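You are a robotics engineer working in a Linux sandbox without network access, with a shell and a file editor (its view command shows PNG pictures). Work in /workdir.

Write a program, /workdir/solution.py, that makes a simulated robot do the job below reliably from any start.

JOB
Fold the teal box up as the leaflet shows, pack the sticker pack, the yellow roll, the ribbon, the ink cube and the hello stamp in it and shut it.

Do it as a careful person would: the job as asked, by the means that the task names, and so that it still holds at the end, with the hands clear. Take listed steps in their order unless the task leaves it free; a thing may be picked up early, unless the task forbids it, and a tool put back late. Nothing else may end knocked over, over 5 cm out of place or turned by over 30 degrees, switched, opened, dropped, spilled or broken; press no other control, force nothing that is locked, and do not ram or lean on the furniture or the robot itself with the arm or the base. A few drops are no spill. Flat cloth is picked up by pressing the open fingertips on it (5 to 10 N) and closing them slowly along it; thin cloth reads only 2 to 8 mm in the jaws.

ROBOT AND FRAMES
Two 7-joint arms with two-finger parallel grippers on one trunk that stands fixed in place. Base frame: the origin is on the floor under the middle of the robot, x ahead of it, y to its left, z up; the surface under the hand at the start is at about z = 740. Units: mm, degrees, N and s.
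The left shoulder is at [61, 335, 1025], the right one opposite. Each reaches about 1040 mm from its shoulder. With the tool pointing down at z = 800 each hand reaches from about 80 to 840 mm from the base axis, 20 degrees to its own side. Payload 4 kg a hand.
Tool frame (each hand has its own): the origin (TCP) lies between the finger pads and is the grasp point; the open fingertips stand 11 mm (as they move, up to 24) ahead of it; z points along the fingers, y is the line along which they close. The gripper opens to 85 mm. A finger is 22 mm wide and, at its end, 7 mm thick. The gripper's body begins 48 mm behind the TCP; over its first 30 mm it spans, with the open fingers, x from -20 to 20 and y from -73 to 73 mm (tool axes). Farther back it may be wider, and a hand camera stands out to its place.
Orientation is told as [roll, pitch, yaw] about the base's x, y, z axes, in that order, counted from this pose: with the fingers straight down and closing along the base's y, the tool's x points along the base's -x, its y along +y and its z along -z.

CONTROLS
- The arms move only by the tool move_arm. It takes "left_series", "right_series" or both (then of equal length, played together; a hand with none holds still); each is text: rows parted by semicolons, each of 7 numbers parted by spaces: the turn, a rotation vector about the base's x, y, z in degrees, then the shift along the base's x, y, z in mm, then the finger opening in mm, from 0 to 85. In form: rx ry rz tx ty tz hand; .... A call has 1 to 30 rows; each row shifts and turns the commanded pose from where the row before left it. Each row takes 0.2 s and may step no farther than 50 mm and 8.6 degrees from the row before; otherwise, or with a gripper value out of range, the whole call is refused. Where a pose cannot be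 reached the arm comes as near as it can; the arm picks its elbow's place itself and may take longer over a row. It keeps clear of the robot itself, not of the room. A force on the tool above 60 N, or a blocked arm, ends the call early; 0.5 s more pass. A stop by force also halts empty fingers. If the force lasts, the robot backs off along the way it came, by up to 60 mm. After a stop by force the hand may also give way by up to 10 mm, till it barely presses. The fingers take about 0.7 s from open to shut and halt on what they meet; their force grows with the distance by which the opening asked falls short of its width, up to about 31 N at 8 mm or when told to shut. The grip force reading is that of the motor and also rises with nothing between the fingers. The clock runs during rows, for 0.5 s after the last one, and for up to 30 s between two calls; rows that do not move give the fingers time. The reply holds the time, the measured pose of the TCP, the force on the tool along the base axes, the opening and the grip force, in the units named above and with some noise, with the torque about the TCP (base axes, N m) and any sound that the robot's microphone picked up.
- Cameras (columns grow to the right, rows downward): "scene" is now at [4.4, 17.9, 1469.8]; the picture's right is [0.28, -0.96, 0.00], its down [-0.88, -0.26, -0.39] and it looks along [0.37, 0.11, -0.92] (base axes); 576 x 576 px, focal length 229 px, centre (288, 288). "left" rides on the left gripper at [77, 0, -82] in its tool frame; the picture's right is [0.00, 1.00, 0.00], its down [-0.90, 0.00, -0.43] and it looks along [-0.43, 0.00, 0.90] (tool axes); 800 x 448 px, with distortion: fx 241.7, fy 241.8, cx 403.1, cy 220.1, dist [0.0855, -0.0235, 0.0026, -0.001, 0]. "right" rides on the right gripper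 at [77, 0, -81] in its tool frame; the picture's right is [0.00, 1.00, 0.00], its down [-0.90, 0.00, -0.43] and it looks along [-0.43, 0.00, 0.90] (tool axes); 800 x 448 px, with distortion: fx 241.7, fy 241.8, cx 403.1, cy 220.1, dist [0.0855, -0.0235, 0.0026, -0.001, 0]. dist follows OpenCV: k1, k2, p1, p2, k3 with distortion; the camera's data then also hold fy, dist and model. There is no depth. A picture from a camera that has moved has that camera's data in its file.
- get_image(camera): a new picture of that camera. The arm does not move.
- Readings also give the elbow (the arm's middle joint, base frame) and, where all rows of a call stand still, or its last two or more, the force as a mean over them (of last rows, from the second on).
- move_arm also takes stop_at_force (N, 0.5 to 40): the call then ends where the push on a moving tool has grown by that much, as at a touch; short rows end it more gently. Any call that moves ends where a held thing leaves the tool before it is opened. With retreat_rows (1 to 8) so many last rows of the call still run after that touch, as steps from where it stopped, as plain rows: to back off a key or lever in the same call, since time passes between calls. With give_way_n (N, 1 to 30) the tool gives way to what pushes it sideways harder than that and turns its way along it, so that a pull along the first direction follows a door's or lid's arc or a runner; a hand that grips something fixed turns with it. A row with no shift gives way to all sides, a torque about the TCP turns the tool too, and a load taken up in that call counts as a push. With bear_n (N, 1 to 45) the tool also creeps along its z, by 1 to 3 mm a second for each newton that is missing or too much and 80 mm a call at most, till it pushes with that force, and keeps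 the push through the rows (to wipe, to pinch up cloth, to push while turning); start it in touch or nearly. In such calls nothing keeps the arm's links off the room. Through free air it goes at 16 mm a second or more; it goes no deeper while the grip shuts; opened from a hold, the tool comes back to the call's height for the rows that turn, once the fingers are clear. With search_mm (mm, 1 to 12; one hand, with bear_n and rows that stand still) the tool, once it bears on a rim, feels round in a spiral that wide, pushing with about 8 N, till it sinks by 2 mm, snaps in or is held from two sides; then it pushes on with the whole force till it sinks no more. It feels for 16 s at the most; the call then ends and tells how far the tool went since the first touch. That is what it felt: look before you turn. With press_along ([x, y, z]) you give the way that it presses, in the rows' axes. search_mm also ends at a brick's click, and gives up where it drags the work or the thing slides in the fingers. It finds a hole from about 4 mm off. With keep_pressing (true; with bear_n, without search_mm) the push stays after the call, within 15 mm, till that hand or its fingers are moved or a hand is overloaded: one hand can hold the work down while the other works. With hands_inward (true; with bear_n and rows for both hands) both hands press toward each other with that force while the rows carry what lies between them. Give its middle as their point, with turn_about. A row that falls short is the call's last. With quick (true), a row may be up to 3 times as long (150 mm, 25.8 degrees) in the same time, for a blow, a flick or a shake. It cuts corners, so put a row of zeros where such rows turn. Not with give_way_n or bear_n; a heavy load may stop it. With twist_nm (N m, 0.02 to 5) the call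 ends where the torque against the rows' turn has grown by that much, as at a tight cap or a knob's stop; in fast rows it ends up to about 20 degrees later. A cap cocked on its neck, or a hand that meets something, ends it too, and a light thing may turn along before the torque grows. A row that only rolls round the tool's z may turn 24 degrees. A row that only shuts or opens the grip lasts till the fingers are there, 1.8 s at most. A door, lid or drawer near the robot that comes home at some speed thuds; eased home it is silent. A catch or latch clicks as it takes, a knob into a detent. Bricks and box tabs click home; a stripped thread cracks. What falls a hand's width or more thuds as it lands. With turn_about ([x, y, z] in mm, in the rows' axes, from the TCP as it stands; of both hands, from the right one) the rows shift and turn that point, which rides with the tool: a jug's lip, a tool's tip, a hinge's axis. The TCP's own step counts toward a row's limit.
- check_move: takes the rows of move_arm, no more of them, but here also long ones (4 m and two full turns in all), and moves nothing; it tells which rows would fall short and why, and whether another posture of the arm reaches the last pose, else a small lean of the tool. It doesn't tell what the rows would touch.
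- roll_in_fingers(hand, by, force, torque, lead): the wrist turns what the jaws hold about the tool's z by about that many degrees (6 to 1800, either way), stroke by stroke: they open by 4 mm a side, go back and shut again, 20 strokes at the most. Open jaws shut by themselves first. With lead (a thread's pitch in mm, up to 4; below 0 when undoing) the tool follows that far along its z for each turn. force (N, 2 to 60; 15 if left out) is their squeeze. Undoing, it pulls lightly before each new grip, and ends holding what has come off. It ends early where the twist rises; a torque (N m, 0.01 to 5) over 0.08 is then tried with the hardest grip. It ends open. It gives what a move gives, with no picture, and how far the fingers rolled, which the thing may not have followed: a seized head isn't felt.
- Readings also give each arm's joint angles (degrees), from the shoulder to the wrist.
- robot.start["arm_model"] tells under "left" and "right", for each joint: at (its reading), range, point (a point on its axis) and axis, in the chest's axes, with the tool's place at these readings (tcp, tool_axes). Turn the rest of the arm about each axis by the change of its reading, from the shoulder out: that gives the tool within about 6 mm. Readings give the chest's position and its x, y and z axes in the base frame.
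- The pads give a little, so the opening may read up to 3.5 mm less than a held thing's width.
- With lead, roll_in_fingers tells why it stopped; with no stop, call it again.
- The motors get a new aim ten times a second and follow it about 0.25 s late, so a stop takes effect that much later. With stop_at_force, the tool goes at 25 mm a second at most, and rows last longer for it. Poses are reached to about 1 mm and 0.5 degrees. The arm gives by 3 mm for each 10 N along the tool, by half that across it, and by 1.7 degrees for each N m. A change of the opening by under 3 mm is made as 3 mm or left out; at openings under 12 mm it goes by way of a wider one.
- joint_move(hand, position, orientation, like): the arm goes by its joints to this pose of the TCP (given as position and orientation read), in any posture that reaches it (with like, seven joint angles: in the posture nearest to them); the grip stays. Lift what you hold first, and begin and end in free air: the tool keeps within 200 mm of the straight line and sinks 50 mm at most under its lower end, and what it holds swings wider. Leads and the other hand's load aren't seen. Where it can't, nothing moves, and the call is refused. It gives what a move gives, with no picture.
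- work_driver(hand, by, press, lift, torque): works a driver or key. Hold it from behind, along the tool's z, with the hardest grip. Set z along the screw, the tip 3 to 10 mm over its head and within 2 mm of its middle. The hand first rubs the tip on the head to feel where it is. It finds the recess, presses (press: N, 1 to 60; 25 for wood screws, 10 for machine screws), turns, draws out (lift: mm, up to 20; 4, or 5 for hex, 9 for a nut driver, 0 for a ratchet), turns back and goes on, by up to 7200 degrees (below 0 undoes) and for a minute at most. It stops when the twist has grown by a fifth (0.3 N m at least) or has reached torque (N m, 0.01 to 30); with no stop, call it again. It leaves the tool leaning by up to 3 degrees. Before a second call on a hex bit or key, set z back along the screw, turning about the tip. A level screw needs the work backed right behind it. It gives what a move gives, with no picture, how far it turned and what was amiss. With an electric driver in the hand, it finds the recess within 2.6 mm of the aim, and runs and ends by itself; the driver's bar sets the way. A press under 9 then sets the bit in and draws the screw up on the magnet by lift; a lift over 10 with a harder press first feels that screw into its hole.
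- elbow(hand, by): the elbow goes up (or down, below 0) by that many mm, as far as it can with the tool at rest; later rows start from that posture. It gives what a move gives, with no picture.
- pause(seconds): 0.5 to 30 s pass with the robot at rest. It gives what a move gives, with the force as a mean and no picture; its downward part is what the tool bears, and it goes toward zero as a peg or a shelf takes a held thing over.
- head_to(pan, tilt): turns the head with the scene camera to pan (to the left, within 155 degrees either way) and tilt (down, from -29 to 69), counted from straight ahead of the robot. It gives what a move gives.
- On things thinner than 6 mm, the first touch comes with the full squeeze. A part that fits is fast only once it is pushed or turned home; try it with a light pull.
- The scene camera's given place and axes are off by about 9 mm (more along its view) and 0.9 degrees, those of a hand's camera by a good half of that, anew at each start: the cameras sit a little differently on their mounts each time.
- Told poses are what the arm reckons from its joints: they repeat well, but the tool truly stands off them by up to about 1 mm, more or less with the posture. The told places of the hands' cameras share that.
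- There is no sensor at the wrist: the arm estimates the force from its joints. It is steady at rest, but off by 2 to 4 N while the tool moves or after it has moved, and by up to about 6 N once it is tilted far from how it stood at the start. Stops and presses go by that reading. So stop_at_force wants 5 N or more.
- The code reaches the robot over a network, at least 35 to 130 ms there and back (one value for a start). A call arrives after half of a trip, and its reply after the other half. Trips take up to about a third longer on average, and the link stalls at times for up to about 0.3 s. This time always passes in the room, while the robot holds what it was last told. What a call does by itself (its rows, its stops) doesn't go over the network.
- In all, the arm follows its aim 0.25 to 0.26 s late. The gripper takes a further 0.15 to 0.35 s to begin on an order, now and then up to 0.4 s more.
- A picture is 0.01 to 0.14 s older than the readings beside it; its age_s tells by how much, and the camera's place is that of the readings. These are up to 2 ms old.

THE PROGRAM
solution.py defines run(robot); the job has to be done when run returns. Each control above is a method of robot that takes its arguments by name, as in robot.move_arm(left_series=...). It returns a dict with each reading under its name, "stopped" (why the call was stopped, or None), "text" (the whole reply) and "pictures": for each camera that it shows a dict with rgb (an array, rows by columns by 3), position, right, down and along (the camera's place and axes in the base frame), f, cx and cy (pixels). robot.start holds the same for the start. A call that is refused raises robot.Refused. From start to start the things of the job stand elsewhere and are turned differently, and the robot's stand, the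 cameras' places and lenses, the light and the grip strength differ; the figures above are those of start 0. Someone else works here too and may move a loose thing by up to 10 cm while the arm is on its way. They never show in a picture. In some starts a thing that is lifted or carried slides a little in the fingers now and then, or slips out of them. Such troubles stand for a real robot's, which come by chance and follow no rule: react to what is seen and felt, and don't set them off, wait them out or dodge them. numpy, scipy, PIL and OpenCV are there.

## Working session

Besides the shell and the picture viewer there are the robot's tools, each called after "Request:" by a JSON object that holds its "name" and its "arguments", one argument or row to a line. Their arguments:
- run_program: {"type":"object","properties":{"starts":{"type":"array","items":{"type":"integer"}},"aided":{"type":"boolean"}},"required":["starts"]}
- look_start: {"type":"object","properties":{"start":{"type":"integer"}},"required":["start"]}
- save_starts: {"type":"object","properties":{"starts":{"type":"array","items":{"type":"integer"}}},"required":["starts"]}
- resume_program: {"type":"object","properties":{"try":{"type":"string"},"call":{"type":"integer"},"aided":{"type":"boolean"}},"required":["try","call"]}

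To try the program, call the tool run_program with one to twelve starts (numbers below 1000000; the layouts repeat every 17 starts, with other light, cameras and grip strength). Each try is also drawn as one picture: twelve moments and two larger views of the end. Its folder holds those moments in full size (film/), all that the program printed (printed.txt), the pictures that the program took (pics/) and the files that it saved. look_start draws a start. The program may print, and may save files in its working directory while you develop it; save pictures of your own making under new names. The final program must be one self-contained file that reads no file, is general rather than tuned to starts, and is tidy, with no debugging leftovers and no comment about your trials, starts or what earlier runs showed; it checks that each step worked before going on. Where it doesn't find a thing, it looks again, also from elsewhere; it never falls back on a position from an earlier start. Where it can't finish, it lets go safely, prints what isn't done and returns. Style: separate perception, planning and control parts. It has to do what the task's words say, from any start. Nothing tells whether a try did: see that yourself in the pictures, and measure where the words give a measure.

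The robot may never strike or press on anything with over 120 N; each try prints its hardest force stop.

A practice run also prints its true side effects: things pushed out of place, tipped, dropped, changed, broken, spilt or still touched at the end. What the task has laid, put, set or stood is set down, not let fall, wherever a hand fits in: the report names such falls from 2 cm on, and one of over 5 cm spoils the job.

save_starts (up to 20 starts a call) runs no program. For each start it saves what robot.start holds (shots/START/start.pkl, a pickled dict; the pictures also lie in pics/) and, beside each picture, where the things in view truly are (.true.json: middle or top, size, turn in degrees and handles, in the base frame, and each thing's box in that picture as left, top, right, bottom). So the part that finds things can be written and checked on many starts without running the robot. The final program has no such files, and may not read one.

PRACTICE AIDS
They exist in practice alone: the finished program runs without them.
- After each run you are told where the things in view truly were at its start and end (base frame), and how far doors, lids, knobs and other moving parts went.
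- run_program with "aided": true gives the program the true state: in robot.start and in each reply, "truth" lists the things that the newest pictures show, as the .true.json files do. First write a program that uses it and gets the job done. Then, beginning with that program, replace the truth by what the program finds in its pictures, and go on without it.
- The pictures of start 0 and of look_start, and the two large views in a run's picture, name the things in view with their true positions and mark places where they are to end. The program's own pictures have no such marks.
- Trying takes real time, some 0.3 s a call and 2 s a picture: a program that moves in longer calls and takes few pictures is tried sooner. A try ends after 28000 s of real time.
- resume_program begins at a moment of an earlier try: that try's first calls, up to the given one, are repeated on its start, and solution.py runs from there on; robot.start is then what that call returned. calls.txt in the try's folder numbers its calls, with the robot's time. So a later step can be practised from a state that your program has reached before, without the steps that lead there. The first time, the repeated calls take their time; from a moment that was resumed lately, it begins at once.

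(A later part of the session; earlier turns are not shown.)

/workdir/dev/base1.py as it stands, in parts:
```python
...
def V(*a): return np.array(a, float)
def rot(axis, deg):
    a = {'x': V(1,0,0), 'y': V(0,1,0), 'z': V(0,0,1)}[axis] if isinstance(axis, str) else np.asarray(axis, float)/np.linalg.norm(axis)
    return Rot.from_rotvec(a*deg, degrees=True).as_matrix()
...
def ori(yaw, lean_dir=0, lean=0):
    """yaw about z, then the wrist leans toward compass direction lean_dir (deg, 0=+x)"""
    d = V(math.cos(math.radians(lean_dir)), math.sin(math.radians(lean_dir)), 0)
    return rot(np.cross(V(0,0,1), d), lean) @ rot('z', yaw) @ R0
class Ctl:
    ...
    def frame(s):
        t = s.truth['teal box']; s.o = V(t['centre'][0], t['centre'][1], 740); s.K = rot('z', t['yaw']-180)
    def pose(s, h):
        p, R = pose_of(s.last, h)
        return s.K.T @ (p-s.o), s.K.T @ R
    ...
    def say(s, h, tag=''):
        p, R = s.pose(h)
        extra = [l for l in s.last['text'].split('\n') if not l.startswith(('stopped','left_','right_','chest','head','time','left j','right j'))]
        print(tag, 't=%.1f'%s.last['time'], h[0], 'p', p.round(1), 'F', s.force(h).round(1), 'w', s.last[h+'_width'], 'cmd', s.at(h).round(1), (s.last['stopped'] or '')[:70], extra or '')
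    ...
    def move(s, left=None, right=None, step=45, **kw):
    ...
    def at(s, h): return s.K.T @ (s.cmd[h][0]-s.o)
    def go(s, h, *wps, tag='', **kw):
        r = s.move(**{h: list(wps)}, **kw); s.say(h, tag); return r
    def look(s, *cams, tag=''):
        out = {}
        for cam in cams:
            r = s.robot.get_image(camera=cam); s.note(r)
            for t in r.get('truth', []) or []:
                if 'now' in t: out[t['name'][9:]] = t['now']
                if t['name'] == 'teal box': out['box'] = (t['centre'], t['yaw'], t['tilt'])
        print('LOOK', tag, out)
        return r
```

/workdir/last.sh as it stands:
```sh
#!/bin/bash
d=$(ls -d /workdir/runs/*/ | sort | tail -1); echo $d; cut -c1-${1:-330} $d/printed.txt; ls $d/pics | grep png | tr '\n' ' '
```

Request:
{"name": "run_program", "arguments": {
  "starts": [14],
  "aided": true
}}

```text
start 14: the program ran to its end; ended at 29 s after 27 calls; force stops 0; side effects: order is still touched; picture: runs/006_start14/film.png
truly, at the start (base frame, mm): teal box middle [493.0, -213.0, 741.0], turned 179.0 degrees; sticker pack middle [442.0, 82.0, 748.0], turned -137.0 degrees; teal box inside top [493.0, -215.0, 743.0], turned 179.0 degrees; yellow roll middle [559.0, 100.0, 751.0], turned 87.0 degrees; ribbon middle [347.0, 65.0, 749.0], turned 105.0 degrees; ink cube middle [412.0, 184.0, 749.0], turned 37.0 degrees; hello stamp middle [506.0, 185.0, 750.0], turned -159.0 degrees; black thumb nut middle [550.0, 400.0, 867.0], turned -90.0 degrees; white drive gear middle [550.0, 400.0, 853.0], turned -90.0 degrees; orange collar middle [550.0, 400.0, 841.0], turned -90.0 degrees; new roller middle [500.0, 280.0, 754.0], turned -90.0 degrees; ball bearing middle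 [550.0, 400.0, 829.0], turned -90.0 degrees; brass sleeve middle [550.0, 400.0, 815.0], turned -90.0 degrees; green guide wheel middle [550.0, 400.0, 801.0], turned -90.0 degrees; worn roller middle [550.0, 400.0, 782.0], turned -90.0 degrees; teal box front wall middle [494.0, -109.0, 741.0], turned to -0.0 degrees (shut 90.0, open 0.0)
truly, at the end (base frame, mm): teal box middle [495.0, -215.0, 741.0], turned 180.0 degrees; sticker pack middle [442.0, 82.0, 748.0], turned -137.0 degrees; teal box inside top [495.0, -216.0, 743.0], turned 180.0 degrees; yellow roll middle [559.0, 100.0, 751.0], turned 87.0 degrees; ribbon middle [347.0, 65.0, 749.0], turned 105.0 degrees; ink cube middle [412.0, 184.0, 749.0], turned 37.0 degrees; hello stamp middle [506.0, 185.0, 750.0], turned -159.0 degrees; teal box front wall middle [496.0, -110.0, 742.0], turned to 0.1 degrees (shut 90.0, open 0.0); teal box right side middle [386.0, -214.0, 742.0], turned to 0.2 degrees (shut 90.0, open 0.0); teal box wall top middle [496.0, -84.0, 742.0], turned to -0.0 degrees (shut 90.0, open 0.0); teal box right back ear middle [386.0, -317.0, 742.0], turned to 0.0 degrees (shut 90.0, open 0.0); teal box left side middle [605.0, -215.0, 741.0], turned to 0.1 degrees (shut 90.0, open 0.0); teal box inner wall middle [497.0, -59.0, 742.0], turned to -0.0 degrees (shut 90.0, open 0.0); teal box left front ear middle [605.0, -109.0, 742.0], turned to 0.0 degrees (shut 90.0, open 0.0); teal box right front ear middle [387.0, -107.0, 742.0], turned to 0.0 degrees (shut 90.0, open 0.0); teal box back wall middle [495.0, -319.0, 741.0], turned to 0.0 degrees (shut 90.0, open 0.0)
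truly, parts that move: teal box front wall turns from 90 (shut) to 0 (open) degrees: -0 at the start, -0 to 0.1 on the way, 0.1 at the end; teal box wall top turns from 90 (shut) to 0 (open) degrees: -0 at the start, -0 to -0 on the way, -0 at the end; teal box right side turns from 90 (shut) to 0 (open) degrees: 0 at the start, 0 to 6.8 on the way, 0.2 at the end; teal box left side turns from 90 (shut) to 0 (open) degrees: 0 at the start, 0 to 0.1 on the way, 0.1 at the end; teal box inner wall turns from 90 (shut) to 0 (open) degrees: 0 at the start, 0 to 0 on the way, -0 at the end; teal box left front ear turns from 90 (shut) to 0 (open) degrees: -0 at the start, -0 to -0 on the way, 0 at the end; teal box right back ear turns from 90 (shut) to 0 (open) degrees: 0 at the start, 0 to 0 on the way, 0 at the end; teal box right front ear turns from 90 (shut) to 0 (open) degrees: -0 at the start, -0 to -0 on the way, 0 at the end
  {'box': ([495.0, -214.0, 741.0], 179.0, 0), 'right side': 0.0, 'front wall': 0.1, 'right back ear': 0.0, 'wall top': -0.0, 'left side': 0.0, 'inner wall': -0.0, 'left front ear': 0.0, 'right front ear': 0.0, 'back wall': 0.0}
arc t=18.0 r p [-139.2  -30.2   31. ] F [-7.3 -3.5 -1.8] w 0.0 cmd [-134.3  -30.    32.2]  
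LOOK  {'box': ([495.0, -214.0, 741.0], 180.0, 0), 'right side': 6.8, 'front wall': 0.1, 'right back ear': 0.0, 'wall top': -0.0, 'left side': 0.0, 'inner wall': -0.0, 'left front ear': 0.0, 'right front ear': 0.0, 'back wall': 0.0}
arc t=19.7 r p [-132.9  -29.7   39.8] F [-2.5 -1.9 -3. ] w 0.0 cmd [-132.3  -30.    39.8]  
LOOK  {'box': ([495.0, -214.0, 741.0], 180.0, 0), 'right side': 0.2, 'front wall': 0.1, 'right back ear': 0.0, 'wall top': -0.0, 'left side': 0.0, 'inner wall': -0.0, 'left front ear': 0.0, 'right front ear': 0.0, 'back wall': 0.0}
arc t=21.5 r p [-129.8  -29.8   47.4] F [-2.1 -2.3 -3.9] w 0.0 cmd [-129.   -30.    46.9]  
LOOK  {'box': ([495.0, -214.0, 741.0], 180.0, 0), 'right side': 0.2, 'front wall': 0.1, 'right back ear': 0.0, 'wall top': -0.0, 'left side': 0.0, 'inner wall': -0.0, 'left front ear': 0.0, 'right front ear': 0.0, 'back wall': 0.0}
arc t=23.2 r p [-124.8  -29.4   53.3] F [-2.5 -1.4 -3.7] w 0.0 cmd [-124.5  -30.    53.3]  
LOOK  {'box': ([495.0, -215.0, 741.0], 180.0, 0), 'right side': 0.2, 'front wall': 0.1, 'right back ear': 0.0, 'wall top': -0.0, 'left side': 0.0, 'inner wall': -0.0, 'left front ear': 0.0, 'right front ear': 0.0, 'back wall': 0.0}
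arc t=25.0 r p [-119.8  -29.7   58.7] F [-1.1 -1.2 -3.1] w 0.0 cmd [-118.9  -30.    58.9]  
LOOK  {'box': ([495.0, -215.0, 741.0], 180.0, 0), 'right side': 0.2, 'front wall': 0.1, 'wall top': -0.0, 'right back ear': 0.0, 'left side': 0.0, 'inner wall': -0.0, 'left front ear': 0.0, 'right front ear': 0.0, 'back wall': 0.0}
arc t=26.7 r p [-113.2  -29.4   63.1] F [-0.7 -1.1 -1.9] w 0.0 cmd [-112.5  -30.    63.4]  
LOOK  {'box': ([495.0, -215.0, 741.0], 180.0, 0), 'right side': 0.2, 'front wall': 0.1, 'wall top': -0.0, 'right back ear': 0.0, 'left side': 0.1, 'inner wall': -0.0, 'left front ear': 0.0, 'right front ear': 0.0, 'back wall': 0.0}
release t=28.4 r p [-138.1  -29.1   62.3] F [-1.1  2.9 -2.6] w 0.0 cmd [-138.2  -29.4   63.1]  
LOOK  {'box': ([495.0, -215.0, 741.0], 180.0, 0), 'front wall': 0.1, 'right side': 0.2, 'wall top': -0.0, 'right back ear': 0.0, 'left side': 0.1, 'inner wall': -0.0, 'left front ear': 0.0, 'right front ear': 0.0, 'back wall': 0.0}
```

```bash
cd /workdir; ./last.sh 200 | head -18; ls runs/006_start14/pics/*.png
```

```text
/workdir/runs/006_start14/
bear t=6.4 l p [10.7 38.9 28.5] F [-4.2 -0.6 15.6] w 35.2 cmd [10. 40. 33.]  
table t=7.6 r p [-149.9  -29.5   23.7] F [-0.1 -2.3  0.5] w 0.0 cmd [-150.   -30.    23.7] stopped in row 1 (right hand): the force on the tool changed by as muc 
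up t=9.6 r p [-150.6  -29.7   24.4] F [-0.5 -2.9 -1.4] w 0.0 cmd [-150.   -30.    24.4]  
push t=11.3 r p [-143.7  -29.8   24.2] F [-1.6 -2.7 -0.1] w 0.0 cmd [-143.   -30.    24.4]  
 t=11.3 l p [12.  36.9 26.1] F [-6.3  4.9 30.7] w 42.4 cmd [10. 40. 33.]  
push t=12.5 r p [-141.8  -30.2   24.6] F [-1.4 -2.1 -0.8] w 0.0 cmd [-141.   -30.    24.4]  
 t=12.5 l p [12.  36.9 26.2] F [-6.2  4.9 30.7] w 42.4 cmd [10. 40. 33.]  
push t=13.7 r p [-140.7  -30.    24.1] F [-4.7 -2.2 -0.4] w 0.0 cmd [-139.   -30.    24.4]  
 t=13.7 l p [12.  36.9 26.2] F [-6.1  4.9 30.6] w 42.4 cmd [10. 40. 33.]  
push t=14.9 r p [-140.5  -30.1   23.9] F [-7.8 -3.2  0.3] w 0.0 cmd [-137.   -30.    24.4]  
 t=14.9 l p [12.1 36.9 26.2] F [-6.   4.7 30.5] w 42.4 cmd [10. 40. 33.]  
push t=16.1 r p [-140.2  -30.3   24. ] F [-9.2 -2.8  1.4] w 0.0 cmd [-135.   -30.    24.4]  
 t=16.1 l p [12.4 36.7 26.2] F [-5.6  4.1 30.6] w 42.4 cmd [10. 40. 33.]  
LOOK  {'box': ([495.0, -214.0, 741.0], 179.0, 0), 'right side': 0.0, 'front wall': 0.1, 'right back ear': 0.0, 'wall top': -0.0, 'left side': 0.0, 'inner wall': -0.0, 'left front ear': 0.0, 'right fro
arc t=18.0 r p [-139.2  -30.2   31. ] F [-7.3 -3.5 -1.8] w 0.0 cmd [-134.3  -30.    32.2]  
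LOOK  {'box': ([495.0, -214.0, 741.0], 180.0, 0), 'right side': 6.8, 'front wall': 0.1, 'right back ear': 0.0, 'wall top': -0.0, 'left side': 0.0, 'inner wall': -0.0, 'left front ear': 0.0, 'right fro
arc t=19.7 r p [-132.9  -29.7   39.8] F [-2.5 -1.9 -3. ] w 0.0 cmd [-132.3  -30.    39.8]  
runs/006_start14/pics/000_left.png
runs/006_start14/pics/000_right.png
runs/006_start14/pics/000_scene.png
runs/006_start14/pics/013_left.png
runs/006_start14/pics/014_right.png
runs/006_start14/pics/017_left.png
runs/006_start14/pics/019_left.png
runs/006_start14/pics/021_left.png
runs/006_start14/pics/024_left.png
runs/006_start14/pics/026_left.png
runs/006_start14/pics/028_left.png
runs/006_start14/pics/031_left.png
runs/006_start14/pics/032_scene.png
```

```bash
cd /workdir; cat > mont.py <<'EOF'
#!/usr/bin/env python3
"""mont.py [run-prefix|last] cols scale names... -> pics/m.png"""
import sys, glob
from PIL import Image, ImageDraw
run = sorted(glob.glob('/workdir/runs/*/'))[-1] if sys.argv[1]=='last' else glob.glob('/workdir/runs/'+sys.argv[1]+'*/')[0]
cols=int(sys.argv[2]); sc=float(sys.argv[3]); names=sys.argv[4:]
fs=sorted(f for f in glob.glob(run+'pics/*.png') if not f.split('/')[-1].startswith('000'))
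if names:
    sel=[]
    for n in names:
        if ':' in n:
            a,b=n.split(':'); sel+=fs[int(a) if a else None:int(b) if b else None]
        else: sel+=[f for f in fs if n in f.split('/')[-1]]
    fs=sel
w,h=int(800*sc),int(448*sc)
W=Image.new('RGB',(w*cols,h*((len(fs)+cols-1)//cols)))
for i,f in enumerate(fs):
    im=Image.open(f).convert('RGB')
    if 'scene' in f: im=im.crop((128,130,528,354))
    im=im.resize((w,h),Image.LANCZOS); ImageDraw.Draw(im).text((4,4),f.split('/')[-1][:-4],fill=(255,255,0))
    W.paste(im,((i%cols)*w,(i//cols)*h))
W.save('/workdir/pics/m.png'); print(run,[f.split('/')[-1] for f in fs])
EOF
chmod +x mont.py; ./mont.py last 2 1 013 014 017 032
```

```text
/workdir/runs/006_start14/ ['013_left.png', '014_right.png', '017_left.png', '032_scene.png']
```

View /workdir/pics/m.png

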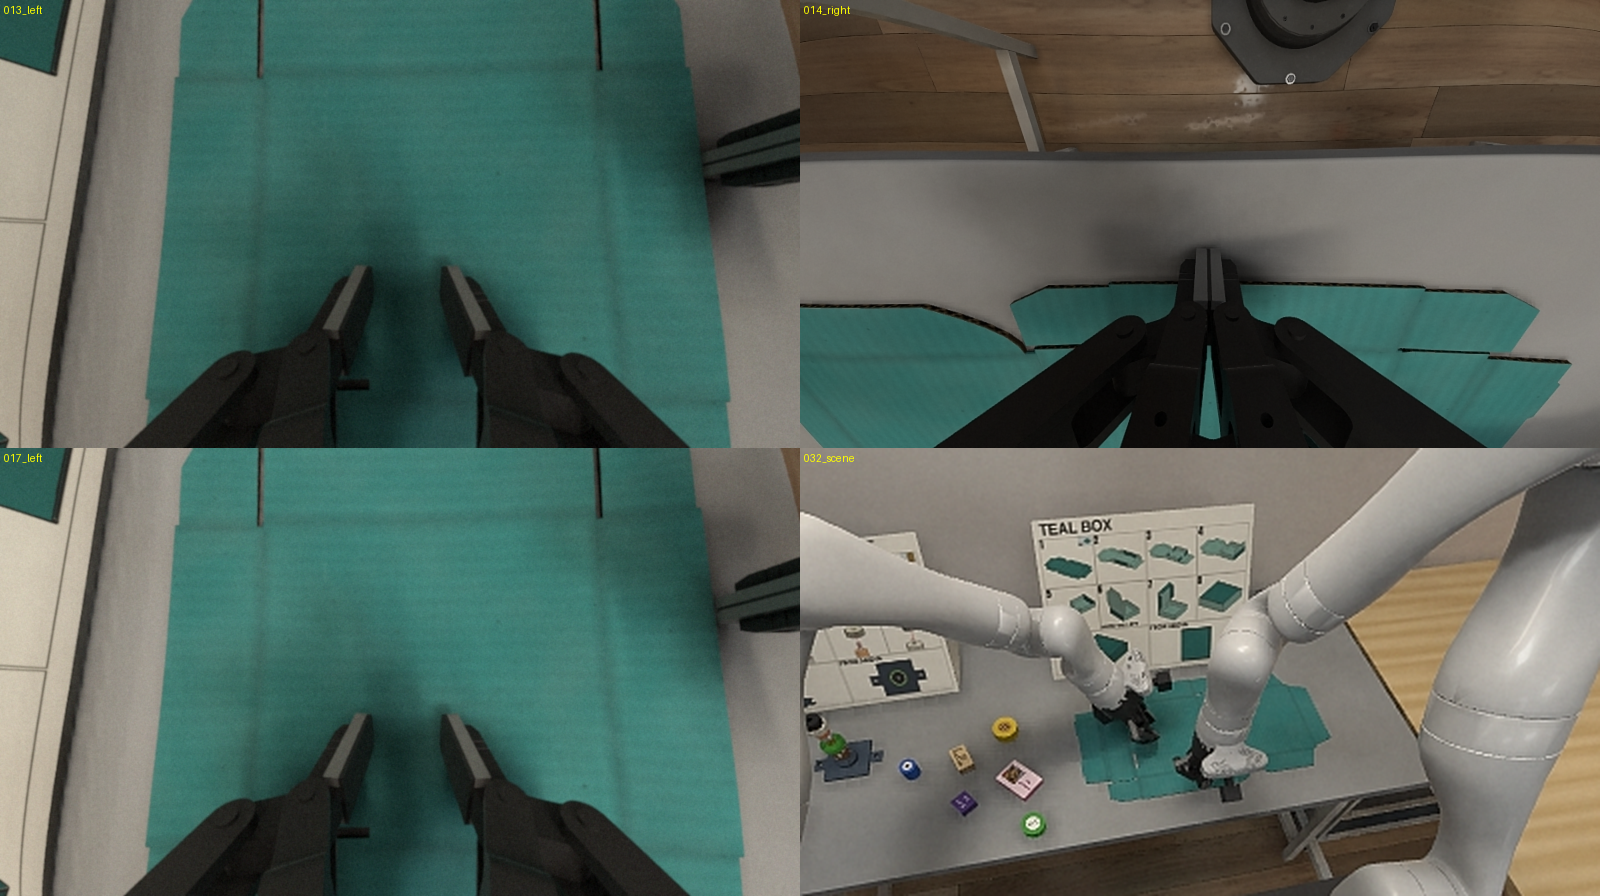

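```bash
cd /workdir; cat > dev/e1.py <<'EOF'
def ang(c, name): return c.truth['teal box '+name]['now']
def run(robot):
    c = Ctl(robot); c.frame()
    Rl = ori(90, 90, 30); Rr = ori(0)
    c.move(left=[((10,40,120), Rl, 40)], right=[((-150,-30,150), Rr, 0)])
    c.move(left=[((10,40,33), Rl)], right=[((-150,-30,30), Rr)])
    c.go('left', *[(None,)]*10, bear_n=30, press_along=(0,0,-1), keep_pressing=True, tag='bear')
    L = 45
    for name, R, off, dz, push, da in (('side', ori(0), 11, -0.3, 5, 10), ('side8', ori(0), 11, -0.3, 8, 10), ('back', ori(-90), 7, -0.3, 5, 10), ('back8', ori(-90), 7, -0.3, 8, 10)):
        c.go('right', ((-150,-10,45), R), ((-150,-10,30), R))
        z = 23.8+dz
        u0 = -130-off+push
        c.go('right', ((-131-off-4,-10,z), R), ((u0,-10,z), R), (None,), (None,), tag=name)
        def arc(a): return (u0+L*(1-math.cos(math.radians(a))), -10, z+L*math.sin(math.radians(a)))
        c.go('right', *[(arc(a),) for a in range(da, 41, da)], tag='arc')
        c.look('left')
        c.go('right', (c.at('right')+V(-25,0,0),), tag='release')
        c.look('left')
        if ang(c, 'right side') > 5: break
EOF
python3 - <<'EOF'
s=open('/workdir/dev/base1.py').read()
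s=s.replace("if 'now' in t: out[t['name'][9:]] = t['now']","if 'now' in t and abs(t['now']) > 0.15: out[t['name'][9:]] = t['now']")
open('/workdir/dev/base1.py','w').write(s)
EOF
cat dev/base1.py dev/e1.py > solution.py
```

```text
(no output)
```

Request:
{"name": "run_program", "arguments": {
  "starts": [14],
  "aided": true
}}

```text
start 14: the program ran to its end; ended at 31 s after 27 calls; force stops 0; side effects: order is still touched; picture: runs/007_start14/film.png
truly, at the start (base frame, mm): teal box middle [493.0, -213.0, 741.0], turned 179.0 degrees; sticker pack middle [442.0, 82.0, 748.0], turned -137.0 degrees; teal box inside top [493.0, -215.0, 743.0], turned 179.0 degrees; yellow roll middle [559.0, 100.0, 751.0], turned 87.0 degrees; ribbon middle [347.0, 65.0, 749.0], turned 105.0 degrees; ink cube middle [412.0, 184.0, 749.0], turned 37.0 degrees; hello stamp middle [506.0, 185.0, 750.0], turned -159.0 degrees; black thumb nut middle [550.0, 400.0, 867.0], turned -90.0 degrees; white drive gear middle [550.0, 400.0, 853.0], turned -90.0 degrees; orange collar middle [550.0, 400.0, 841.0], turned -90.0 degrees; new roller middle [500.0, 280.0, 754.0], turned -90.0 degrees; ball bearing middle [550.0, 400.0, 829.0], turned -90.0 degrees; brass sleeve middle [550.0, 400.0, 815.0], turned -90.0 degrees; green guide wheel middle [550.0, 400.0, 801.0], turned -90.0 degrees; worn roller middle [550.0, 400.0, 782.0], turned -90.0 degrees; teal box front wall middle [494.0, -109.0, 741.0], turned to -0.0 degrees (shut 90.0, open 0.0)
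truly, at the end (base frame, mm): teal box middle [498.0, -216.0, 741.0], turned 180.0 degrees; sticker pack middle [442.0, 82.0, 748.0], turned -137.0 degrees; teal box inside top [498.0, -217.0, 743.0], turned 180.0 degrees; yellow roll middle [559.0, 100.0, 751.0], turned 87.0 degrees; ribbon middle [347.0, 65.0, 749.0], turned 105.0 degrees; ink cube middle [412.0, 184.0, 749.0], turned 37.0 degrees; hello stamp middle [506.0, 185.0, 750.0], turned -159.0 degrees; teal box right side middle [389.0, -216.0, 742.0], turned to 0.5 degrees (shut 90.0, open 0.0); teal box front wall middle [498.0, -111.0, 742.0], turned to 0.1 degrees (shut 90.0, open 0.0); teal box wall top middle [498.0, -86.0, 742.0], turned to -0.0 degrees (shut 90.0, open 0.0); teal box left side middle [607.0, -216.0, 742.0], turned to 0.1 degrees (shut 90.0, open 0.0); teal box right back ear middle [389.0, -319.0, 742.0], turned to 0.1 degrees (shut 90.0, open 0.0); teal box inner wall middle [498.0, -60.0, 742.0], turned to -0.0 degrees (shut 90.0, open 0.0); teal box left front ear middle [607.0, -109.0, 742.0], turned to 0.1 degrees (shut 90.0, open 0.0); teal box right front ear middle [389.0, -109.0, 742.0], turned to 0.1 degrees (shut 90.0, open 0.0); teal box back wall middle [498.0, -320.0, 741.0], turned to 0.0 degrees (shut 90.0, open 0.0)
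truly, parts that move: teal box front wall turns from 90 (shut) to 0 (open) degrees: -0 at the start, -0 to 0.1 on the way, 0.1 at the end; teal box wall top turns from 90 (shut) to 0 (open) degrees: -0 at the start, -0 to -0 on the way, -0 at the end; teal box right side turns from 90 (shut) to 0 (open) degrees: 0 at the start, 0 to 0.5 on the way, 0.5 at the end; teal box left side turns from 90 (shut) to 0 (open) degrees: 0 at the start, 0 to 0.1 on the way, 0.1 at the end; teal box inner wall turns from 90 (shut) to 0 (open) degrees: 0 at the start, 0 to 0 on the way, -0 at the end; teal box left front ear turns from 90 (shut) to 0 (open) degrees: -0 at the start, -0 to 0.1 on the way, 0.1 at the end; teal box right back ear turns from 90 (shut) to 0 (open) degrees: 0 at the start, 0 to 0.1 on the way, 0.1 at the end; teal box right front ear turns from 90 (shut) to 0 (open) degrees: -0 at the start, -0 to 0.1 on the way, 0.1 at the end
bear t=7.8 l p [10.5 39.3 27.2] F [-7.7  8.2 29. ] w 41.6 cmd [10. 40. 33.]  
 t=9.5 r p [-149.8   -9.7   29.9] F [ 0.2 -3.2 -2.1] w 0.0 cmd [-150.  -10.   30.]  
side t=10.9 r p [-139.4  -11.5   23.9] F [-7.5 -2.6  2.9] w 0.0 cmd [-136.   -10.    23.5]  
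arc t=12.3 r p [-124.7  -10.2   53.4] F [-0.1 -0.3 -3.9] w 0.0 cmd [-125.5  -10.    52.4]  
LOOK  {'box': ([497.0, -215.0, 741.0], 180.0, 0), 'right side': 0.5}
release t=13.4 r p [-150.2  -10.5   52.3] F [ 0.3 -2.  -3.7] w 0.0 cmd [-150.5  -10.    52.4]  
LOOK  {'box': ([497.0, -215.0, 741.0], 180.0, 0), 'right side': 0.5}
 t=14.6 r p [-149.3  -10.4   29.8] F [-0.4 -1.6 -1.7] w 0.0 cmd [-150.  -10.   30.]  
side8 t=16.0 r p [-137.6  -10.5   23.8] F [-11.5  -0.5   0.8] w 0.0 cmd [-133.   -10.    23.5]  
arc t=17.4 r p [-121.8  -10.4   53.1] F [-1.8 -3.9 -2. ] w 0.0 cmd [-122.5  -10.    52.4]  
LOOK  {'box': ([498.0, -216.0, 741.0], 180.0, 0)}
release t=18.3 r p [-146.9  -11.1   53. ] F [-0.1 -1.2 -1.9] w 0.0 cmd [-147.5  -10.    52.4]  
LOOK  {'box': ([498.0, -216.0, 741.0], 180.0, 0)}
 t=21.7 r p [-149.3  -10.5   29.8] F [ 0.5 -0.4 -2.3] w 0.0 cmd [-150.  -10.   30.]  
back t=23.8 r p [-132.1  -10.    23.6] F [-2.4 -1.9  0.5] w 0.0 cmd [-132.   -10.    23.5]  
arc t=25.2 r p [-121.7  -10.4   52.4] F [-0.5 -0.3 -2.9] w 0.0 cmd [-121.5  -10.    52.4]  
LOOK  {'box': ([498.0, -216.0, 741.0], 180.0, 0), 'right side': 0.2}
release t=26.2 r p [-146.2  -10.3   53.1] F [ 0.6 -1.7 -2.1] w 0.0 cmd [-146.5  -10.    52.4]  
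LOOK  {'box': ([498.0, -216.0, 741.0], 180.0, 0), 'right side': 0.2}
 t=27.3 r p [-149.9   -9.9   30. ] F [-0.   0.2 -1.3] w 0.0 cmd [-150.  -10.   30.]  
back8 t=28.7 r p [-131.6   -9.8   23.7] F [-6.3  2.7  0.3] w 0.0 cmd [-129.   -10.    23.5]  
arc t=30.1 r p [-118.4  -10.1   52.7] F [-2.1 -0.4 -2.6] w 0.0 cmd [-118.5  -10.    52.4]  
LOOK  {'box': ([498.0, -216.0, 741.0], 180.0, 0), 'right side': 0.5}
release t=31.1 r p [-143.4  -10.5   52.8] F [ 0.2 -0.4 -2.9] w 0.0 cmd [-143.5  -10.    52.4]  
LOOK  {'box': ([498.0, -216.0, 741.0], 180.0, 0), 'right side': 0.5}
```

```bash
cd /workdir; cat > dev/e1.py <<'EOF'
def ang(c, name): return c.truth['teal box '+name]['now']
def run(robot):
    c = Ctl(robot); c.frame()
    Rl = ori(0, 90, 25); Rr = ori(-90, 180, 3)
    c.move(left=[((55,55,120), Rl, 0)], right=[((-100,-20,150), Rr, 85)])
    c.move(left=[((55,55,30), Rl)], right=[((-100,-20,30), Rr)])
    c.go('left', *[(None,)]*10, bear_n=42, press_along=(0,0,-1), keep_pressing=True, tag='bear')
    L = 45
    c.go('right', ((-100,-20,5), Rr), stop_at_force=5, tag='table')
    z = c.pose('right')[0][2]
    for push in (7, 12):
        c.go('right', ((-100,-20,z+10), Rr), ((-100,-20,z), Rr))
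        u0 = -88.5+push
        c.go('right', ((u0,-20,z), Rr), (None,), (None,), tag='push')
        c.say('left')
        c.look('right')
        def arc(a): return (u0+L*(1-math.cos(math.radians(a))), -20, z+L*math.sin(math.radians(a)))
        for a in (4, 8, 12, 16, 20, 25, 30, 40):
            c.go('right', (arc(a),), (None,), (None,), tag='arc%d' % a)
            c.look('right')
            if a > 8 and ang(c, 'right side') < 2: break
        c.go('right', (c.at('right')+V(-25,0,0),), tag='release')
        c.look('right')
        if ang(c, 'right side') > 5: break
EOF
cat dev/base1.py dev/e1.py > solution.py
```

```text
(no output)
```

Request:
{"name": "run_program", "arguments": {
  "starts": [14],
  "aided": true
}}

```text
start 14: the program ran to its end; ended at 27 s after 30 calls; force stops 0; side effects: order is still touched; picture: runs/008_start14/film.png
truly, at the start (base frame, mm): teal box middle [493.0, -213.0, 741.0], turned 179.0 degrees; sticker pack middle [442.0, 82.0, 748.0], turned -137.0 degrees; teal box inside top [493.0, -215.0, 743.0], turned 179.0 degrees; yellow roll middle [559.0, 100.0, 751.0], turned 87.0 degrees; ribbon middle [347.0, 65.0, 749.0], turned 105.0 degrees; ink cube middle [412.0, 184.0, 749.0], turned 37.0 degrees; hello stamp middle [506.0, 185.0, 750.0], turned -159.0 degrees; black thumb nut middle [550.0, 400.0, 867.0], turned -90.0 degrees; white drive gear middle [550.0, 400.0, 853.0], turned -90.0 degrees; orange collar middle [550.0, 400.0, 841.0], turned -90.0 degrees; new roller middle [500.0, 280.0, 754.0], turned -90.0 degrees; ball bearing middle [550.0, 400.0, 829.0], turned -90.0 degrees; brass sleeve middle [550.0, 400.0, 815.0], turned -90.0 degrees; green guide wheel middle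 [550.0, 400.0, 801.0], turned -90.0 degrees; worn roller middle [550.0, 400.0, 782.0], turned -90.0 degrees; teal box front wall middle [494.0, -109.0, 741.0], turned to -0.0 degrees (shut 90.0, open 0.0)
truly, at the end (base frame, mm): teal box middle [500.0, -219.0, 741.0], turned 180.0 degrees; sticker pack middle [442.0, 82.0, 748.0], turned -137.0 degrees; teal box inside top [500.0, -220.0, 743.0], turned 180.0 degrees; yellow roll middle [559.0, 100.0, 751.0], turned 87.0 degrees; ribbon middle [347.0, 65.0, 749.0], turned 105.0 degrees; ink cube middle [412.0, 184.0, 749.0], turned 37.0 degrees; hello stamp middle [506.0, 185.0, 750.0], turned -159.0 degrees; teal box right side middle [390.0, -219.0, 741.0], turned to -0.0 degrees (shut 90.0, open 0.0); teal box front wall middle [500.0, -114.0, 742.0], turned to 0.1 degrees (shut 90.0, open 0.0); teal box left front ear middle [609.0, -112.0, 742.0], turned to 0.1 degrees (shut 90.0, open 0.0); teal box left side middle [609.0, -219.0, 741.0], turned to 0.1 degrees (shut 90.0, open 0.0); teal box right back ear middle [390.0, -322.0, 742.0], turned to 0.0 degrees (shut 90.0, open 0.0); teal box wall top middle [500.0, -89.0, 742.0], turned to -0.0 degrees (shut 90.0, open 0.0); teal box inner wall middle [500.0, -63.0, 742.0], turned to -0.0 degrees (shut 90.0, open 0.0); teal box right front ear middle [391.0, -112.0, 742.0], turned to 0.0 degrees (shut 90.0, open 0.0); teal box back wall middle [499.0, -323.0, 741.0], turned to 0.1 degrees (shut 90.0, open 0.0)
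truly, parts that move: teal box front wall turns from 90 (shut) to 0 (open) degrees: -0 at the start, -0 to 0.1 on the way, 0.1 at the end; teal box left front ear turns from 90 (shut) to 0 (open) degrees: -0 at the start, -0 to 0.1 on the way, 0.1 at the end; teal box left side turns from 90 (shut) to 0 (open) degrees: 0 at the start, 0 to 0.1 on the way, 0.1 at the end; teal box right side turns from 90 (shut) to 0 (open) degrees: 0 at the start, 0 to 11.3 on the way, -0 at the end; teal box wall top turns from 90 (shut) to 0 (open) degrees: -0 at the start, -0 to -0 on the way, -0 at the end; teal box inner wall turns from 90 (shut) to 0 (open) degrees: 0 at the start, 0 to 0 on the way, -0 at the end; teal box right back ear turns from 90 (shut) to 0 (open) degrees: 0 at the start, 0 to 0 on the way, 0 at the end; teal box right front ear turns from 90 (shut) to 0 (open) degrees: -0 at the start, -0 to -0 on the way, 0 at the end
bear t=6.9 l p [56.9 53.1 24.7] F [-13.7  13.7  42.6] w 0.0 cmd [55. 55. 30.]  
table t=8.6 r p [-100.4  -18.8   12.9] F [-0.3 -2.5 -2. ] w 85.2 cmd [-100.   -20.    12.9] stopped in row 1 (right hand): the force on the tool changed by as muc 
 t=10.3 r p [-99.9 -19.3  12.9] F [ 0.  -2.5 -1.1] w 85.2 cmd [-100.   -20.    12.9]  
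push t=11.5 r p [-85.7 -19.9  12.6] F [-6.6 -1.7  0.3] w 85.2 cmd [-81.5 -20.   12.9]  
 t=11.5 l p [57.9 52.4 24.6] F [-10.7  12.2  41.5] w 0.0 cmd [55. 55. 30.]  
LOOK  {'box': ([496.0, -216.0, 741.0], 179.0, 0)}
arc4 t=12.8 r p [-85.3 -20.3  13.8] F [-4.9 -1.9 -3.8] w 85.2 cmd [-81.4 -20.   16. ]  
LOOK  {'box': ([496.0, -217.0, 741.0], 179.0, 0), 'right side': 1.4}
arc8 t=14.2 r p [-84.6 -20.6  17.2] F [-4.4 -1.6 -4.9] w 85.2 cmd [-81.1 -20.   19.2]  
LOOK  {'box': ([497.0, -217.0, 741.0], 179.0, 0), 'right side': 5.4}
arc12 t=15.5 r p [-81.2 -19.5  21.8] F [-0.8 -1.7 -2.9] w 85.2 cmd [-80.5 -20.   22.3]  
LOOK  {'box': ([497.0, -217.0, 741.0], 179.0, 0), 'right side': 0.4}
release t=16.4 r p [-106.3  -20.1   21.5] F [ 1.7 -3.3 -2.9] w 85.2 cmd [-105.5  -20.    22.3]  
LOOK  {'box': ([497.0, -217.0, 741.0], 179.0, 0), 'right side': 0.4}
 t=17.6 r p [-99.7 -19.7  13.1] F [-0.1 -2.5  3.4] w 85.2 cmd [-100.   -20.    12.9]  
push t=18.8 r p [-83.6 -20.2  11.9] F [-11.4  -0.6   3.6] w 85.6 cmd [-76.5 -20.   12.9]  
 t=18.8 l p [59.3 51.4 24.8] F [-9.5  9.2 40.8] w 0.0 cmd [55. 55. 30.]  
LOOK  {'box': ([498.0, -218.0, 741.0], 180.0, 0)}
arc4 t=20.2 r p [-82.4 -21.   12.9] F [-9.9 -1.5 -1.6] w 85.6 cmd [-76.4 -20.   16. ]  
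LOOK  {'box': ([499.0, -218.0, 741.0], 180.0, 0), 'right side': 0.5}
arc8 t=21.5 r p [-82.1 -21.1  16. ] F [-8.5 -1.3 -3.8] w 85.6 cmd [-76.1 -20.   19.2]  
LOOK  {'box': ([499.0, -218.0, 741.0], 180.0, 0), 'right side': 4.7}
arc12 t=22.9 r p [-81.5 -21.4  19.4] F [-8.1 -2.3 -4.3] w 85.2 cmd [-75.5 -20.   22.3]  
LOOK  {'box': ([499.0, -218.0, 741.0], 180.0, 0), 'right side': 9.1}
arc16 t=24.2 r p [-80.7 -21.4  21.6] F [-9.5 -2.8 -4.9] w 85.2 cmd [-74.8 -20.   25.3]  
LOOK  {'box': ([499.0, -219.0, 741.0], 180.0, 0), 'right side': 11.3}
arc20 t=25.6 r p [-73.9 -19.7  27.2] F [-1.1 -1.8 -1.8] w 85.2 cmd [-73.8 -20.   28.3]  
LOOK  {'box': ([500.0, -219.0, 741.0], 180.0, 0)}
release t=26.6 r p [-99.1 -20.1  27.4] F [ 1.2 -1.  -0.6] w 85.2 cmd [-98.8 -20.   28.3]  
LOOK  {'box': ([500.0, -219.0, 741.0], 180.0, 0)}
```

```bash
cd /workdir; cat > dev/e1.py <<'EOF'
def ang(c, name): return c.truth['teal box '+name]['now']
def run(robot):
    c = Ctl(robot); c.frame()
    W = 40
    Rl = ori(90, 90, 20); Rr = ori(0)
    c.move(left=[((10,35,120), Rl, 40)], right=[((-150,-10,150), Rr, W)])
    c.move(left=[((10,35,33), Rl)], right=[((-150,-10,30), Rr)])
    c.go('left', *[(None,)]*10, bear_n=35, press_along=(0,0,-1), keep_pressing=True, tag='bear')
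    c.look('left')
    L = 45
    c.go('right', ((-150,-10,5), Rr), stop_at_force=5, tag='table')
    z = c.pose('right')[0][2]
    tip = z
    f1 = V(-11, W/2+3.5, tip); f2 = V(-11, -W/2-3.5, tip)   # leading corners in the tool frame
    def at(pt, f, R): return (V(*pt) - R @ f, R)
    R1 = rot('z', -4) @ Rr
    v1, v2 = -10+23.5, -10-23.5
    c.go('right', ((-150,-10,z+5), R1), at((-136,v1,0), f1, R1), at((-131+5,v1,0), f1, R1), (None,), (None,), tag='push')
    R2 = rot('x', 7.5) @ R1
    c.go('right', at((-131+5,v1,3), f1, rot('x', 3.7) @ R1), at((-131+5,v1,6.5), f1, R2), (None,), (None,), tag='roll')
    c.look('left')
    R3 = rot('x', 7.5) @ rot('z', 4) @ Rr
    c.go('right', at((-131+5,v1,6.5), f1, rot('x', 7.5) @ Rr), at((-131+6,v2,0.5), f2, R3), (None,), (None,), tag='yaw')
    c.look('left')
    for a in (10, 15, 20, 25, 30, 40, 50, 60):
        lean = min(20, a-5)
        R = rot('y', -lean) @ R3
        zz = max(L*math.sin(math.radians(a))-3, 22*math.sin(math.radians(lean))+0.5)
        c.go('right', at((-131+6+L*(1-math.cos(math.radians(a))), v2, zz), f2, R), (None,), (None,), tag='arc%d' % a)
        c.look('left')
        if ang(c, 'right side') < 2: break
    c.go('right', (c.at('right')+V(-35,0,0),), tag='release')
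    c.look('left')
EOF
cat dev/base1.py dev/e1.py > solution.py
```

```text
(no output)
```

Request:
{"name": "run_program", "arguments": {
  "starts": [14],
  "aided": true
}}

```text
start 14: the program ran to its end; ended at 19 s after 18 calls; force stops 0; side effects: order is still touched; picture: runs/009_start14/film.png
truly, at the start (base frame, mm): teal box middle [493.0, -213.0, 741.0], turned 179.0 degrees; sticker pack middle [442.0, 82.0, 748.0], turned -137.0 degrees; teal box inside top [493.0, -215.0, 743.0], turned 179.0 degrees; yellow roll middle [559.0, 100.0, 751.0], turned 87.0 degrees; ribbon middle [347.0, 65.0, 749.0], turned 105.0 degrees; ink cube middle [412.0, 184.0, 749.0], turned 37.0 degrees; hello stamp middle [506.0, 185.0, 750.0], turned -159.0 degrees; black thumb nut middle [550.0, 400.0, 867.0], turned -90.0 degrees; white drive gear middle [550.0, 400.0, 853.0], turned -90.0 degrees; orange collar middle [550.0, 400.0, 841.0], turned -90.0 degrees; new roller middle [500.0, 280.0, 754.0], turned -90.0 degrees; ball bearing middle [550.0, 400.0, 829.0], turned -90.0 degrees; brass sleeve middle [550.0, 400.0, 815.0], turned -90.0 degrees; green guide wheel middle [550.0, 400.0, 801.0], turned -90.0 degrees; worn roller middle [550.0, 400.0, 782.0], turned -90.0 degrees; teal box front wall middle [494.0, -109.0, 741.0], turned to -0.0 degrees (shut 90.0, open 0.0)
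truly, at the end (base frame, mm): teal box middle [496.0, -216.0, 741.0], turned 180.0 degrees; sticker pack middle [442.0, 82.0, 748.0], turned -137.0 degrees; teal box inside top [496.0, -218.0, 743.0], turned 180.0 degrees; yellow roll middle [559.0, 100.0, 751.0], turned 87.0 degrees; ribbon middle [347.0, 65.0, 749.0], turned 105.0 degrees; ink cube middle [412.0, 184.0, 749.0], turned 37.0 degrees; hello stamp middle [506.0, 185.0, 750.0], turned -159.0 degrees; teal box right side middle [387.0, -215.0, 742.0], turned to 0.4 degrees (shut 90.0, open 0.0); teal box front wall middle [497.0, -112.0, 741.0], turned to 0.0 degrees (shut 90.0, open 0.0); teal box wall top middle [497.0, -86.0, 742.0], turned to -0.0 degrees (shut 90.0, open 0.0); teal box right back ear middle [387.0, -319.0, 742.0], turned to 0.0 degrees (shut 90.0, open 0.0); teal box left side middle [605.0, -216.0, 741.0], turned to 0.0 degrees (shut 90.0, open 0.0); teal box inner wall middle [497.0, -60.0, 742.0], turned to -0.0 degrees (shut 90.0, open 0.0); teal box left front ear middle [606.0, -110.0, 742.0], turned to 0.0 degrees (shut 90.0, open 0.0); teal box right front ear middle [388.0, -109.0, 742.0], turned to 0.0 degrees (shut 90.0, open 0.0); teal box back wall middle [496.0, -320.0, 741.0], turned to 0.0 degrees (shut 90.0, open 0.0)
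truly, parts that move: teal box front wall turns from 90 (shut) to 0 (open) degrees: -0 at the start, -0 to -0 on the way, 0 at the end; teal box wall top turns from 90 (shut) to 0 (open) degrees: -0 at the start, -0 to -0 on the way, -0 at the end; teal box right side turns from 90 (shut) to 0 (open) degrees: 0 at the start, 0 to 6.4 on the way, 0.4 at the end; teal box left side turns from 90 (shut) to 0 (open) degrees: 0 at the start, 0 to 0 on the way, 0 at the end; teal box inner wall turns from 90 (shut) to 0 (open) degrees: 0 at the start, 0 to 0 on the way, -0 at the end; teal box left front ear turns from 90 (shut) to 0 (open) degrees: -0 at the start, -0 to -0 on the way, 0 at the end; teal box right back ear turns from 90 (shut) to 0 (open) degrees: 0 at the start, 0 to 0 on the way, 0 at the end; teal box right front ear turns from 90 (shut) to 0 (open) degrees: -0 at the start, -0 to -0 on the way, 0 at the end
bear t=7.6 l p [11.5 35.1 27.1] F [-9.  10.8 34.9] w 42.0 cmd [10. 35. 33.]  
LOOK  {'box': ([494.0, -214.0, 741.0], 179.0, 0)}
table t=9.1 r p [-150.3   -8.8   23.2] F [ 1.2 -1.6  1.6] w 31.2 cmd [-150.   -10.    23.2] stopped in row 1 (right hand): the force on the tool changed by as muc 
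push t=10.7 r p [-142.   -10.    22.5] F [-6.9 -0.9  3.6] w 40.0 cmd [-138.6   -9.2   23.2]  
roll t=12.1 r p [-138.5  -12.1   25.5] F [-0.7 -0.8 -2.3] w 40.0 cmd [-138.6  -12.    26.5]  
LOOK  {'box': ([495.0, -215.0, 741.0], 179.0, 0), 'right side': 0.7}
yaw t=13.7 r p [-141.   -14.5   25.3] F [-5.  -0.7 -2.7] w 39.6 cmd [-137.6  -14.    26.5]  
LOOK  {'box': ([495.0, -215.0, 741.0], 180.0, 0)}
arc10 t=15.0 r p [-142.2  -14.5   27.8] F [-4.6 -2.5 -5.2] w 40.0 cmd [-139.1  -14.    29.6]  
LOOK  {'box': ([496.0, -215.0, 741.0], 180.0, 0), 'right side': 4.0}
arc15 t=16.5 r p [-143.4  -15.    29.6] F [-3.9 -0.3 -6.1] w 39.6 cmd [-140.4  -14.    32. ]  
LOOK  {'box': ([496.0, -216.0, 741.0], 180.0, 0), 'right side': 6.4}
arc20 t=17.5 r p [-141.4  -14.6   31.1] F [-0.2 -0.5 -2.3] w 40.0 cmd [-141.2  -14.    34.2]  ['right hand out of reach, approached as far as the arm can: row 1 (row 1: joint 4 at its end (1 is at the shoulder); short by 2.0 mm and 3.0 degrees)']
LOOK  {'box': ([496.0, -216.0, 741.0], 180.0, 0), 'right side': 0.4}
release t=18.5 r p [-142.   -13.6   32.1] F [ 0.6 -0.3 -1.9] w 40.0 cmd [-176.2  -14.    34.2]  ['right hand out of reach, approached as far as the arm can: row 1 (row 1: joint 4 at its end (1 is at the shoulder); short by 34.0 mm and 0.0 degrees)']
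LOOK  {'box': ([496.0, -216.0, 741.0], 180.0, 0), 'right side': 0.4}
```

```bash
cd /workdir; cat > dev/e2.py <<'EOF'
def run(robot):
    c = Ctl(robot); c.frame()
    # left camera looks horizontally along -v at the right hand
    Rl = ori(90, 90, 90+25.5)
    def cam_at(p, R): return (V(*p) - R @ V(77,0,-82), R)
    Rl = ori(270, 90, 64.5)
    print(Rl @ V(-0.43,0,0.9))
    c.move(left=[((0,150,280), ori(180,90,30), 85), cam_at((0,170,220), Rl)], right=[((0,-60,220), ori(-90), 85)])
    c.say('left'); c.say('right')
    c.look('left', 'scene')
    c.go('right', (None, None, 0), (None,), (None,), (None,), (None,))
    c.look('left')
    c.go('right', (None, ori(-180), 0))
    c.look('left')
    c.go('right', ((0,-60,140), ori(-180), 0))
    c.look('left')
    c.go('left', cam_at((0,100,140), Rl))
    c.look('left')
    c.go('right', (None, ori(-270), 0))
    c.look('left')
EOF
cat dev/base1.py dev/e2.py > solution.py
```

```text
(no output)
```

Request:
{"name": "run_program", "arguments": {
  "starts": [14],
  "aided": true
}}

```text
start 14: the program ran to its end; ended at 22 s after 14 calls; force stops 0; side effects: none; picture: runs/010_start14/film.png
truly, at the start (base frame, mm): teal box middle [493.0, -213.0, 741.0], turned 179.0 degrees; sticker pack middle [442.0, 82.0, 748.0], turned -137.0 degrees; teal box inside top [493.0, -215.0, 743.0], turned 179.0 degrees; yellow roll middle [559.0, 100.0, 751.0], turned 87.0 degrees; ribbon middle [347.0, 65.0, 749.0], turned 105.0 degrees; ink cube middle [412.0, 184.0, 749.0], turned 37.0 degrees; hello stamp middle [506.0, 185.0, 750.0], turned -159.0 degrees; black thumb nut middle [550.0, 400.0, 867.0], turned -90.0 degrees; white drive gear middle [550.0, 400.0, 853.0], turned -90.0 degrees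; orange collar middle [550.0, 400.0, 841.0], turned -90.0 degrees; new roller middle [500.0, 280.0, 754.0], turned -90.0 degrees; ball bearing middle [550.0, 400.0, 829.0], turned -90.0 degrees; brass sleeve middle [550.0, 400.0, 815.0], turned -90.0 degrees; green guide wheel middle [550.0, 400.0, 801.0], turned -90.0 degrees; worn roller middle [550.0, 400.0, 782.0], turned -90.0 degrees; teal box front wall middle [494.0, -109.0, 741.0], turned to -0.0 degrees (shut 90.0, open 0.0)
truly, at the end (base frame, mm): teal box middle [493.0, -213.0, 741.0], turned 179.0 degrees; sticker pack middle [442.0, 82.0, 748.0], turned -137.0 degrees; teal box inside top [493.0, -215.0, 743.0], turned 179.0 degrees; yellow roll middle [559.0, 100.0, 751.0], turned 87.0 degrees; ribbon middle [347.0, 65.0, 749.0], turned 105.0 degrees; ink cube middle [412.0, 184.0, 749.0], turned 37.0 degrees; hello stamp middle [506.0, 185.0, 750.0], turned -159.0 degrees; teal box back wall middle [492.0, -318.0, 741.0], turned to -0.0 degrees (shut 90.0, open 0.0); teal box right back ear middle [383.0, -316.0, 741.0], turned to 0.0 degrees (shut 90.0, open 0.0); teal box left back ear middle [601.0, -318.0, 741.0], turned to 0.0 degrees (shut 90.0, open 0.0); teal box right side middle [384.0, -212.0, 741.0], turned to 0.0 degrees (shut 90.0, open 0.0); teal box left side middle [602.0, -214.0, 741.0], turned to 0.0 degrees (shut 90.0, open 0.0); teal box lid middle [491.0, -417.0, 741.0], turned to 0.0 degrees (shut 90.0, open 0.0); teal box front wall middle [494.0, -109.0, 741.0], turned to -0.0 degrees (shut 90.0, open 0.0); teal box wall top middle [495.0, -83.0, 741.0], turned to -0.0 degrees (shut 90.0, open 0.0); teal box right lid wing middle [392.0, -418.0, 741.0], turned to 0.0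 degrees (shut 90.0, open 0.0)
truly, parts that move: teal box front wall turns from 90 (shut) to 0 (open) degrees: -0 at the start, -0 to -0 on the way, -0 at the end; teal box back wall turns from 90 (shut) to 0 (open) degrees: -0 at the start, -0 to -0 on the way, -0 at the end; teal box right back ear turns from 90 (shut) to 0 (open) degrees: 0 at the start, 0 to 0 on the way, 0 at the end; teal box left back ear turns from 90 (shut) to 0 (open) degrees: 0 at the start, 0 to 0 on the way, 0 at the end; teal box right side turns from 90 (shut) to 0 (open) degrees: 0 at the start, 0 to 0 on the way, 0 at the end; teal box left side turns from 90 (shut) to 0 (open) degrees: 0 at the start, 0 to 0 on the way, 0 at the end; teal box lid turns from 90 (shut) to 0 (open) degrees: 0 at the start, 0 to 0 on the way, 0 at the end; teal box wall top turns from 90 (shut) to 0 (open) degrees: -0 at the start, -0 to -0 on the way, -0 at the end
[-1.30225259e-16 -9.97446528e-01  6.51685143e-04]
 t=9.0 l p [  1.2  62.5 254. ] F [-1.8 -2.1 -0.5] w 85.2 cmd [ -0.   62.8 254.2]  
 t=9.0 r p [  0.3 -60.1 220.4] F [-0.7  0.2 -3.3] w 85.2 cmd [  0. -60. 220.]  
LOOK  {'box': ([493.0, -213.0, 741.0], 179.0, 0)}
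 t=11.9 r p [ 2.000e-01 -6.010e+01  2.203e+02] F [-0.7  0.2 -3.4] w 0.0 cmd [  0. -60. 220.]  
LOOK  {'box': ([493.0, -213.0, 741.0], 179.0, 0)}
 t=15.0 r p [  0.  -59.6 220.9] F [-0.6 -0.1 -2.1] w 0.0 cmd [  0. -60. 220.]  
LOOK  {'box': ([493.0, -213.0, 741.0], 179.0, 0)}
 t=16.1 r p [  0.  -59.7 140.4] F [-0.2 -0.9 -2.2] w 0.0 cmd [  0. -60. 140.]  
LOOK  {'box': ([493.0, -213.0, 741.0], 179.0, 0)}
 t=18.2 l p [  1.8  -7.3 174.1] F [-2.9 -2.6  0.2] w 85.2 cmd [  0.   -7.2 174.2]  
LOOK  {'box': ([493.0, -213.0, 741.0], 179.0, 0)}
 t=21.4 r p [ -0.2 -60.  140.8] F [-0.7 -1.5 -3.5] w 0.0 cmd [  0. -60. 140.]  
LOOK  {'box': ([493.0, -213.0, 741.0], 179.0, 0)}
```

```bash
cd /workdir; ./mont.py last 2 1
```

```text
/workdir/runs/010_start14/ ['004_left.png', '005_scene.png', '007_left.png', '010_left.png', '012_left.png', '014_left.png', '017_left.png']
```

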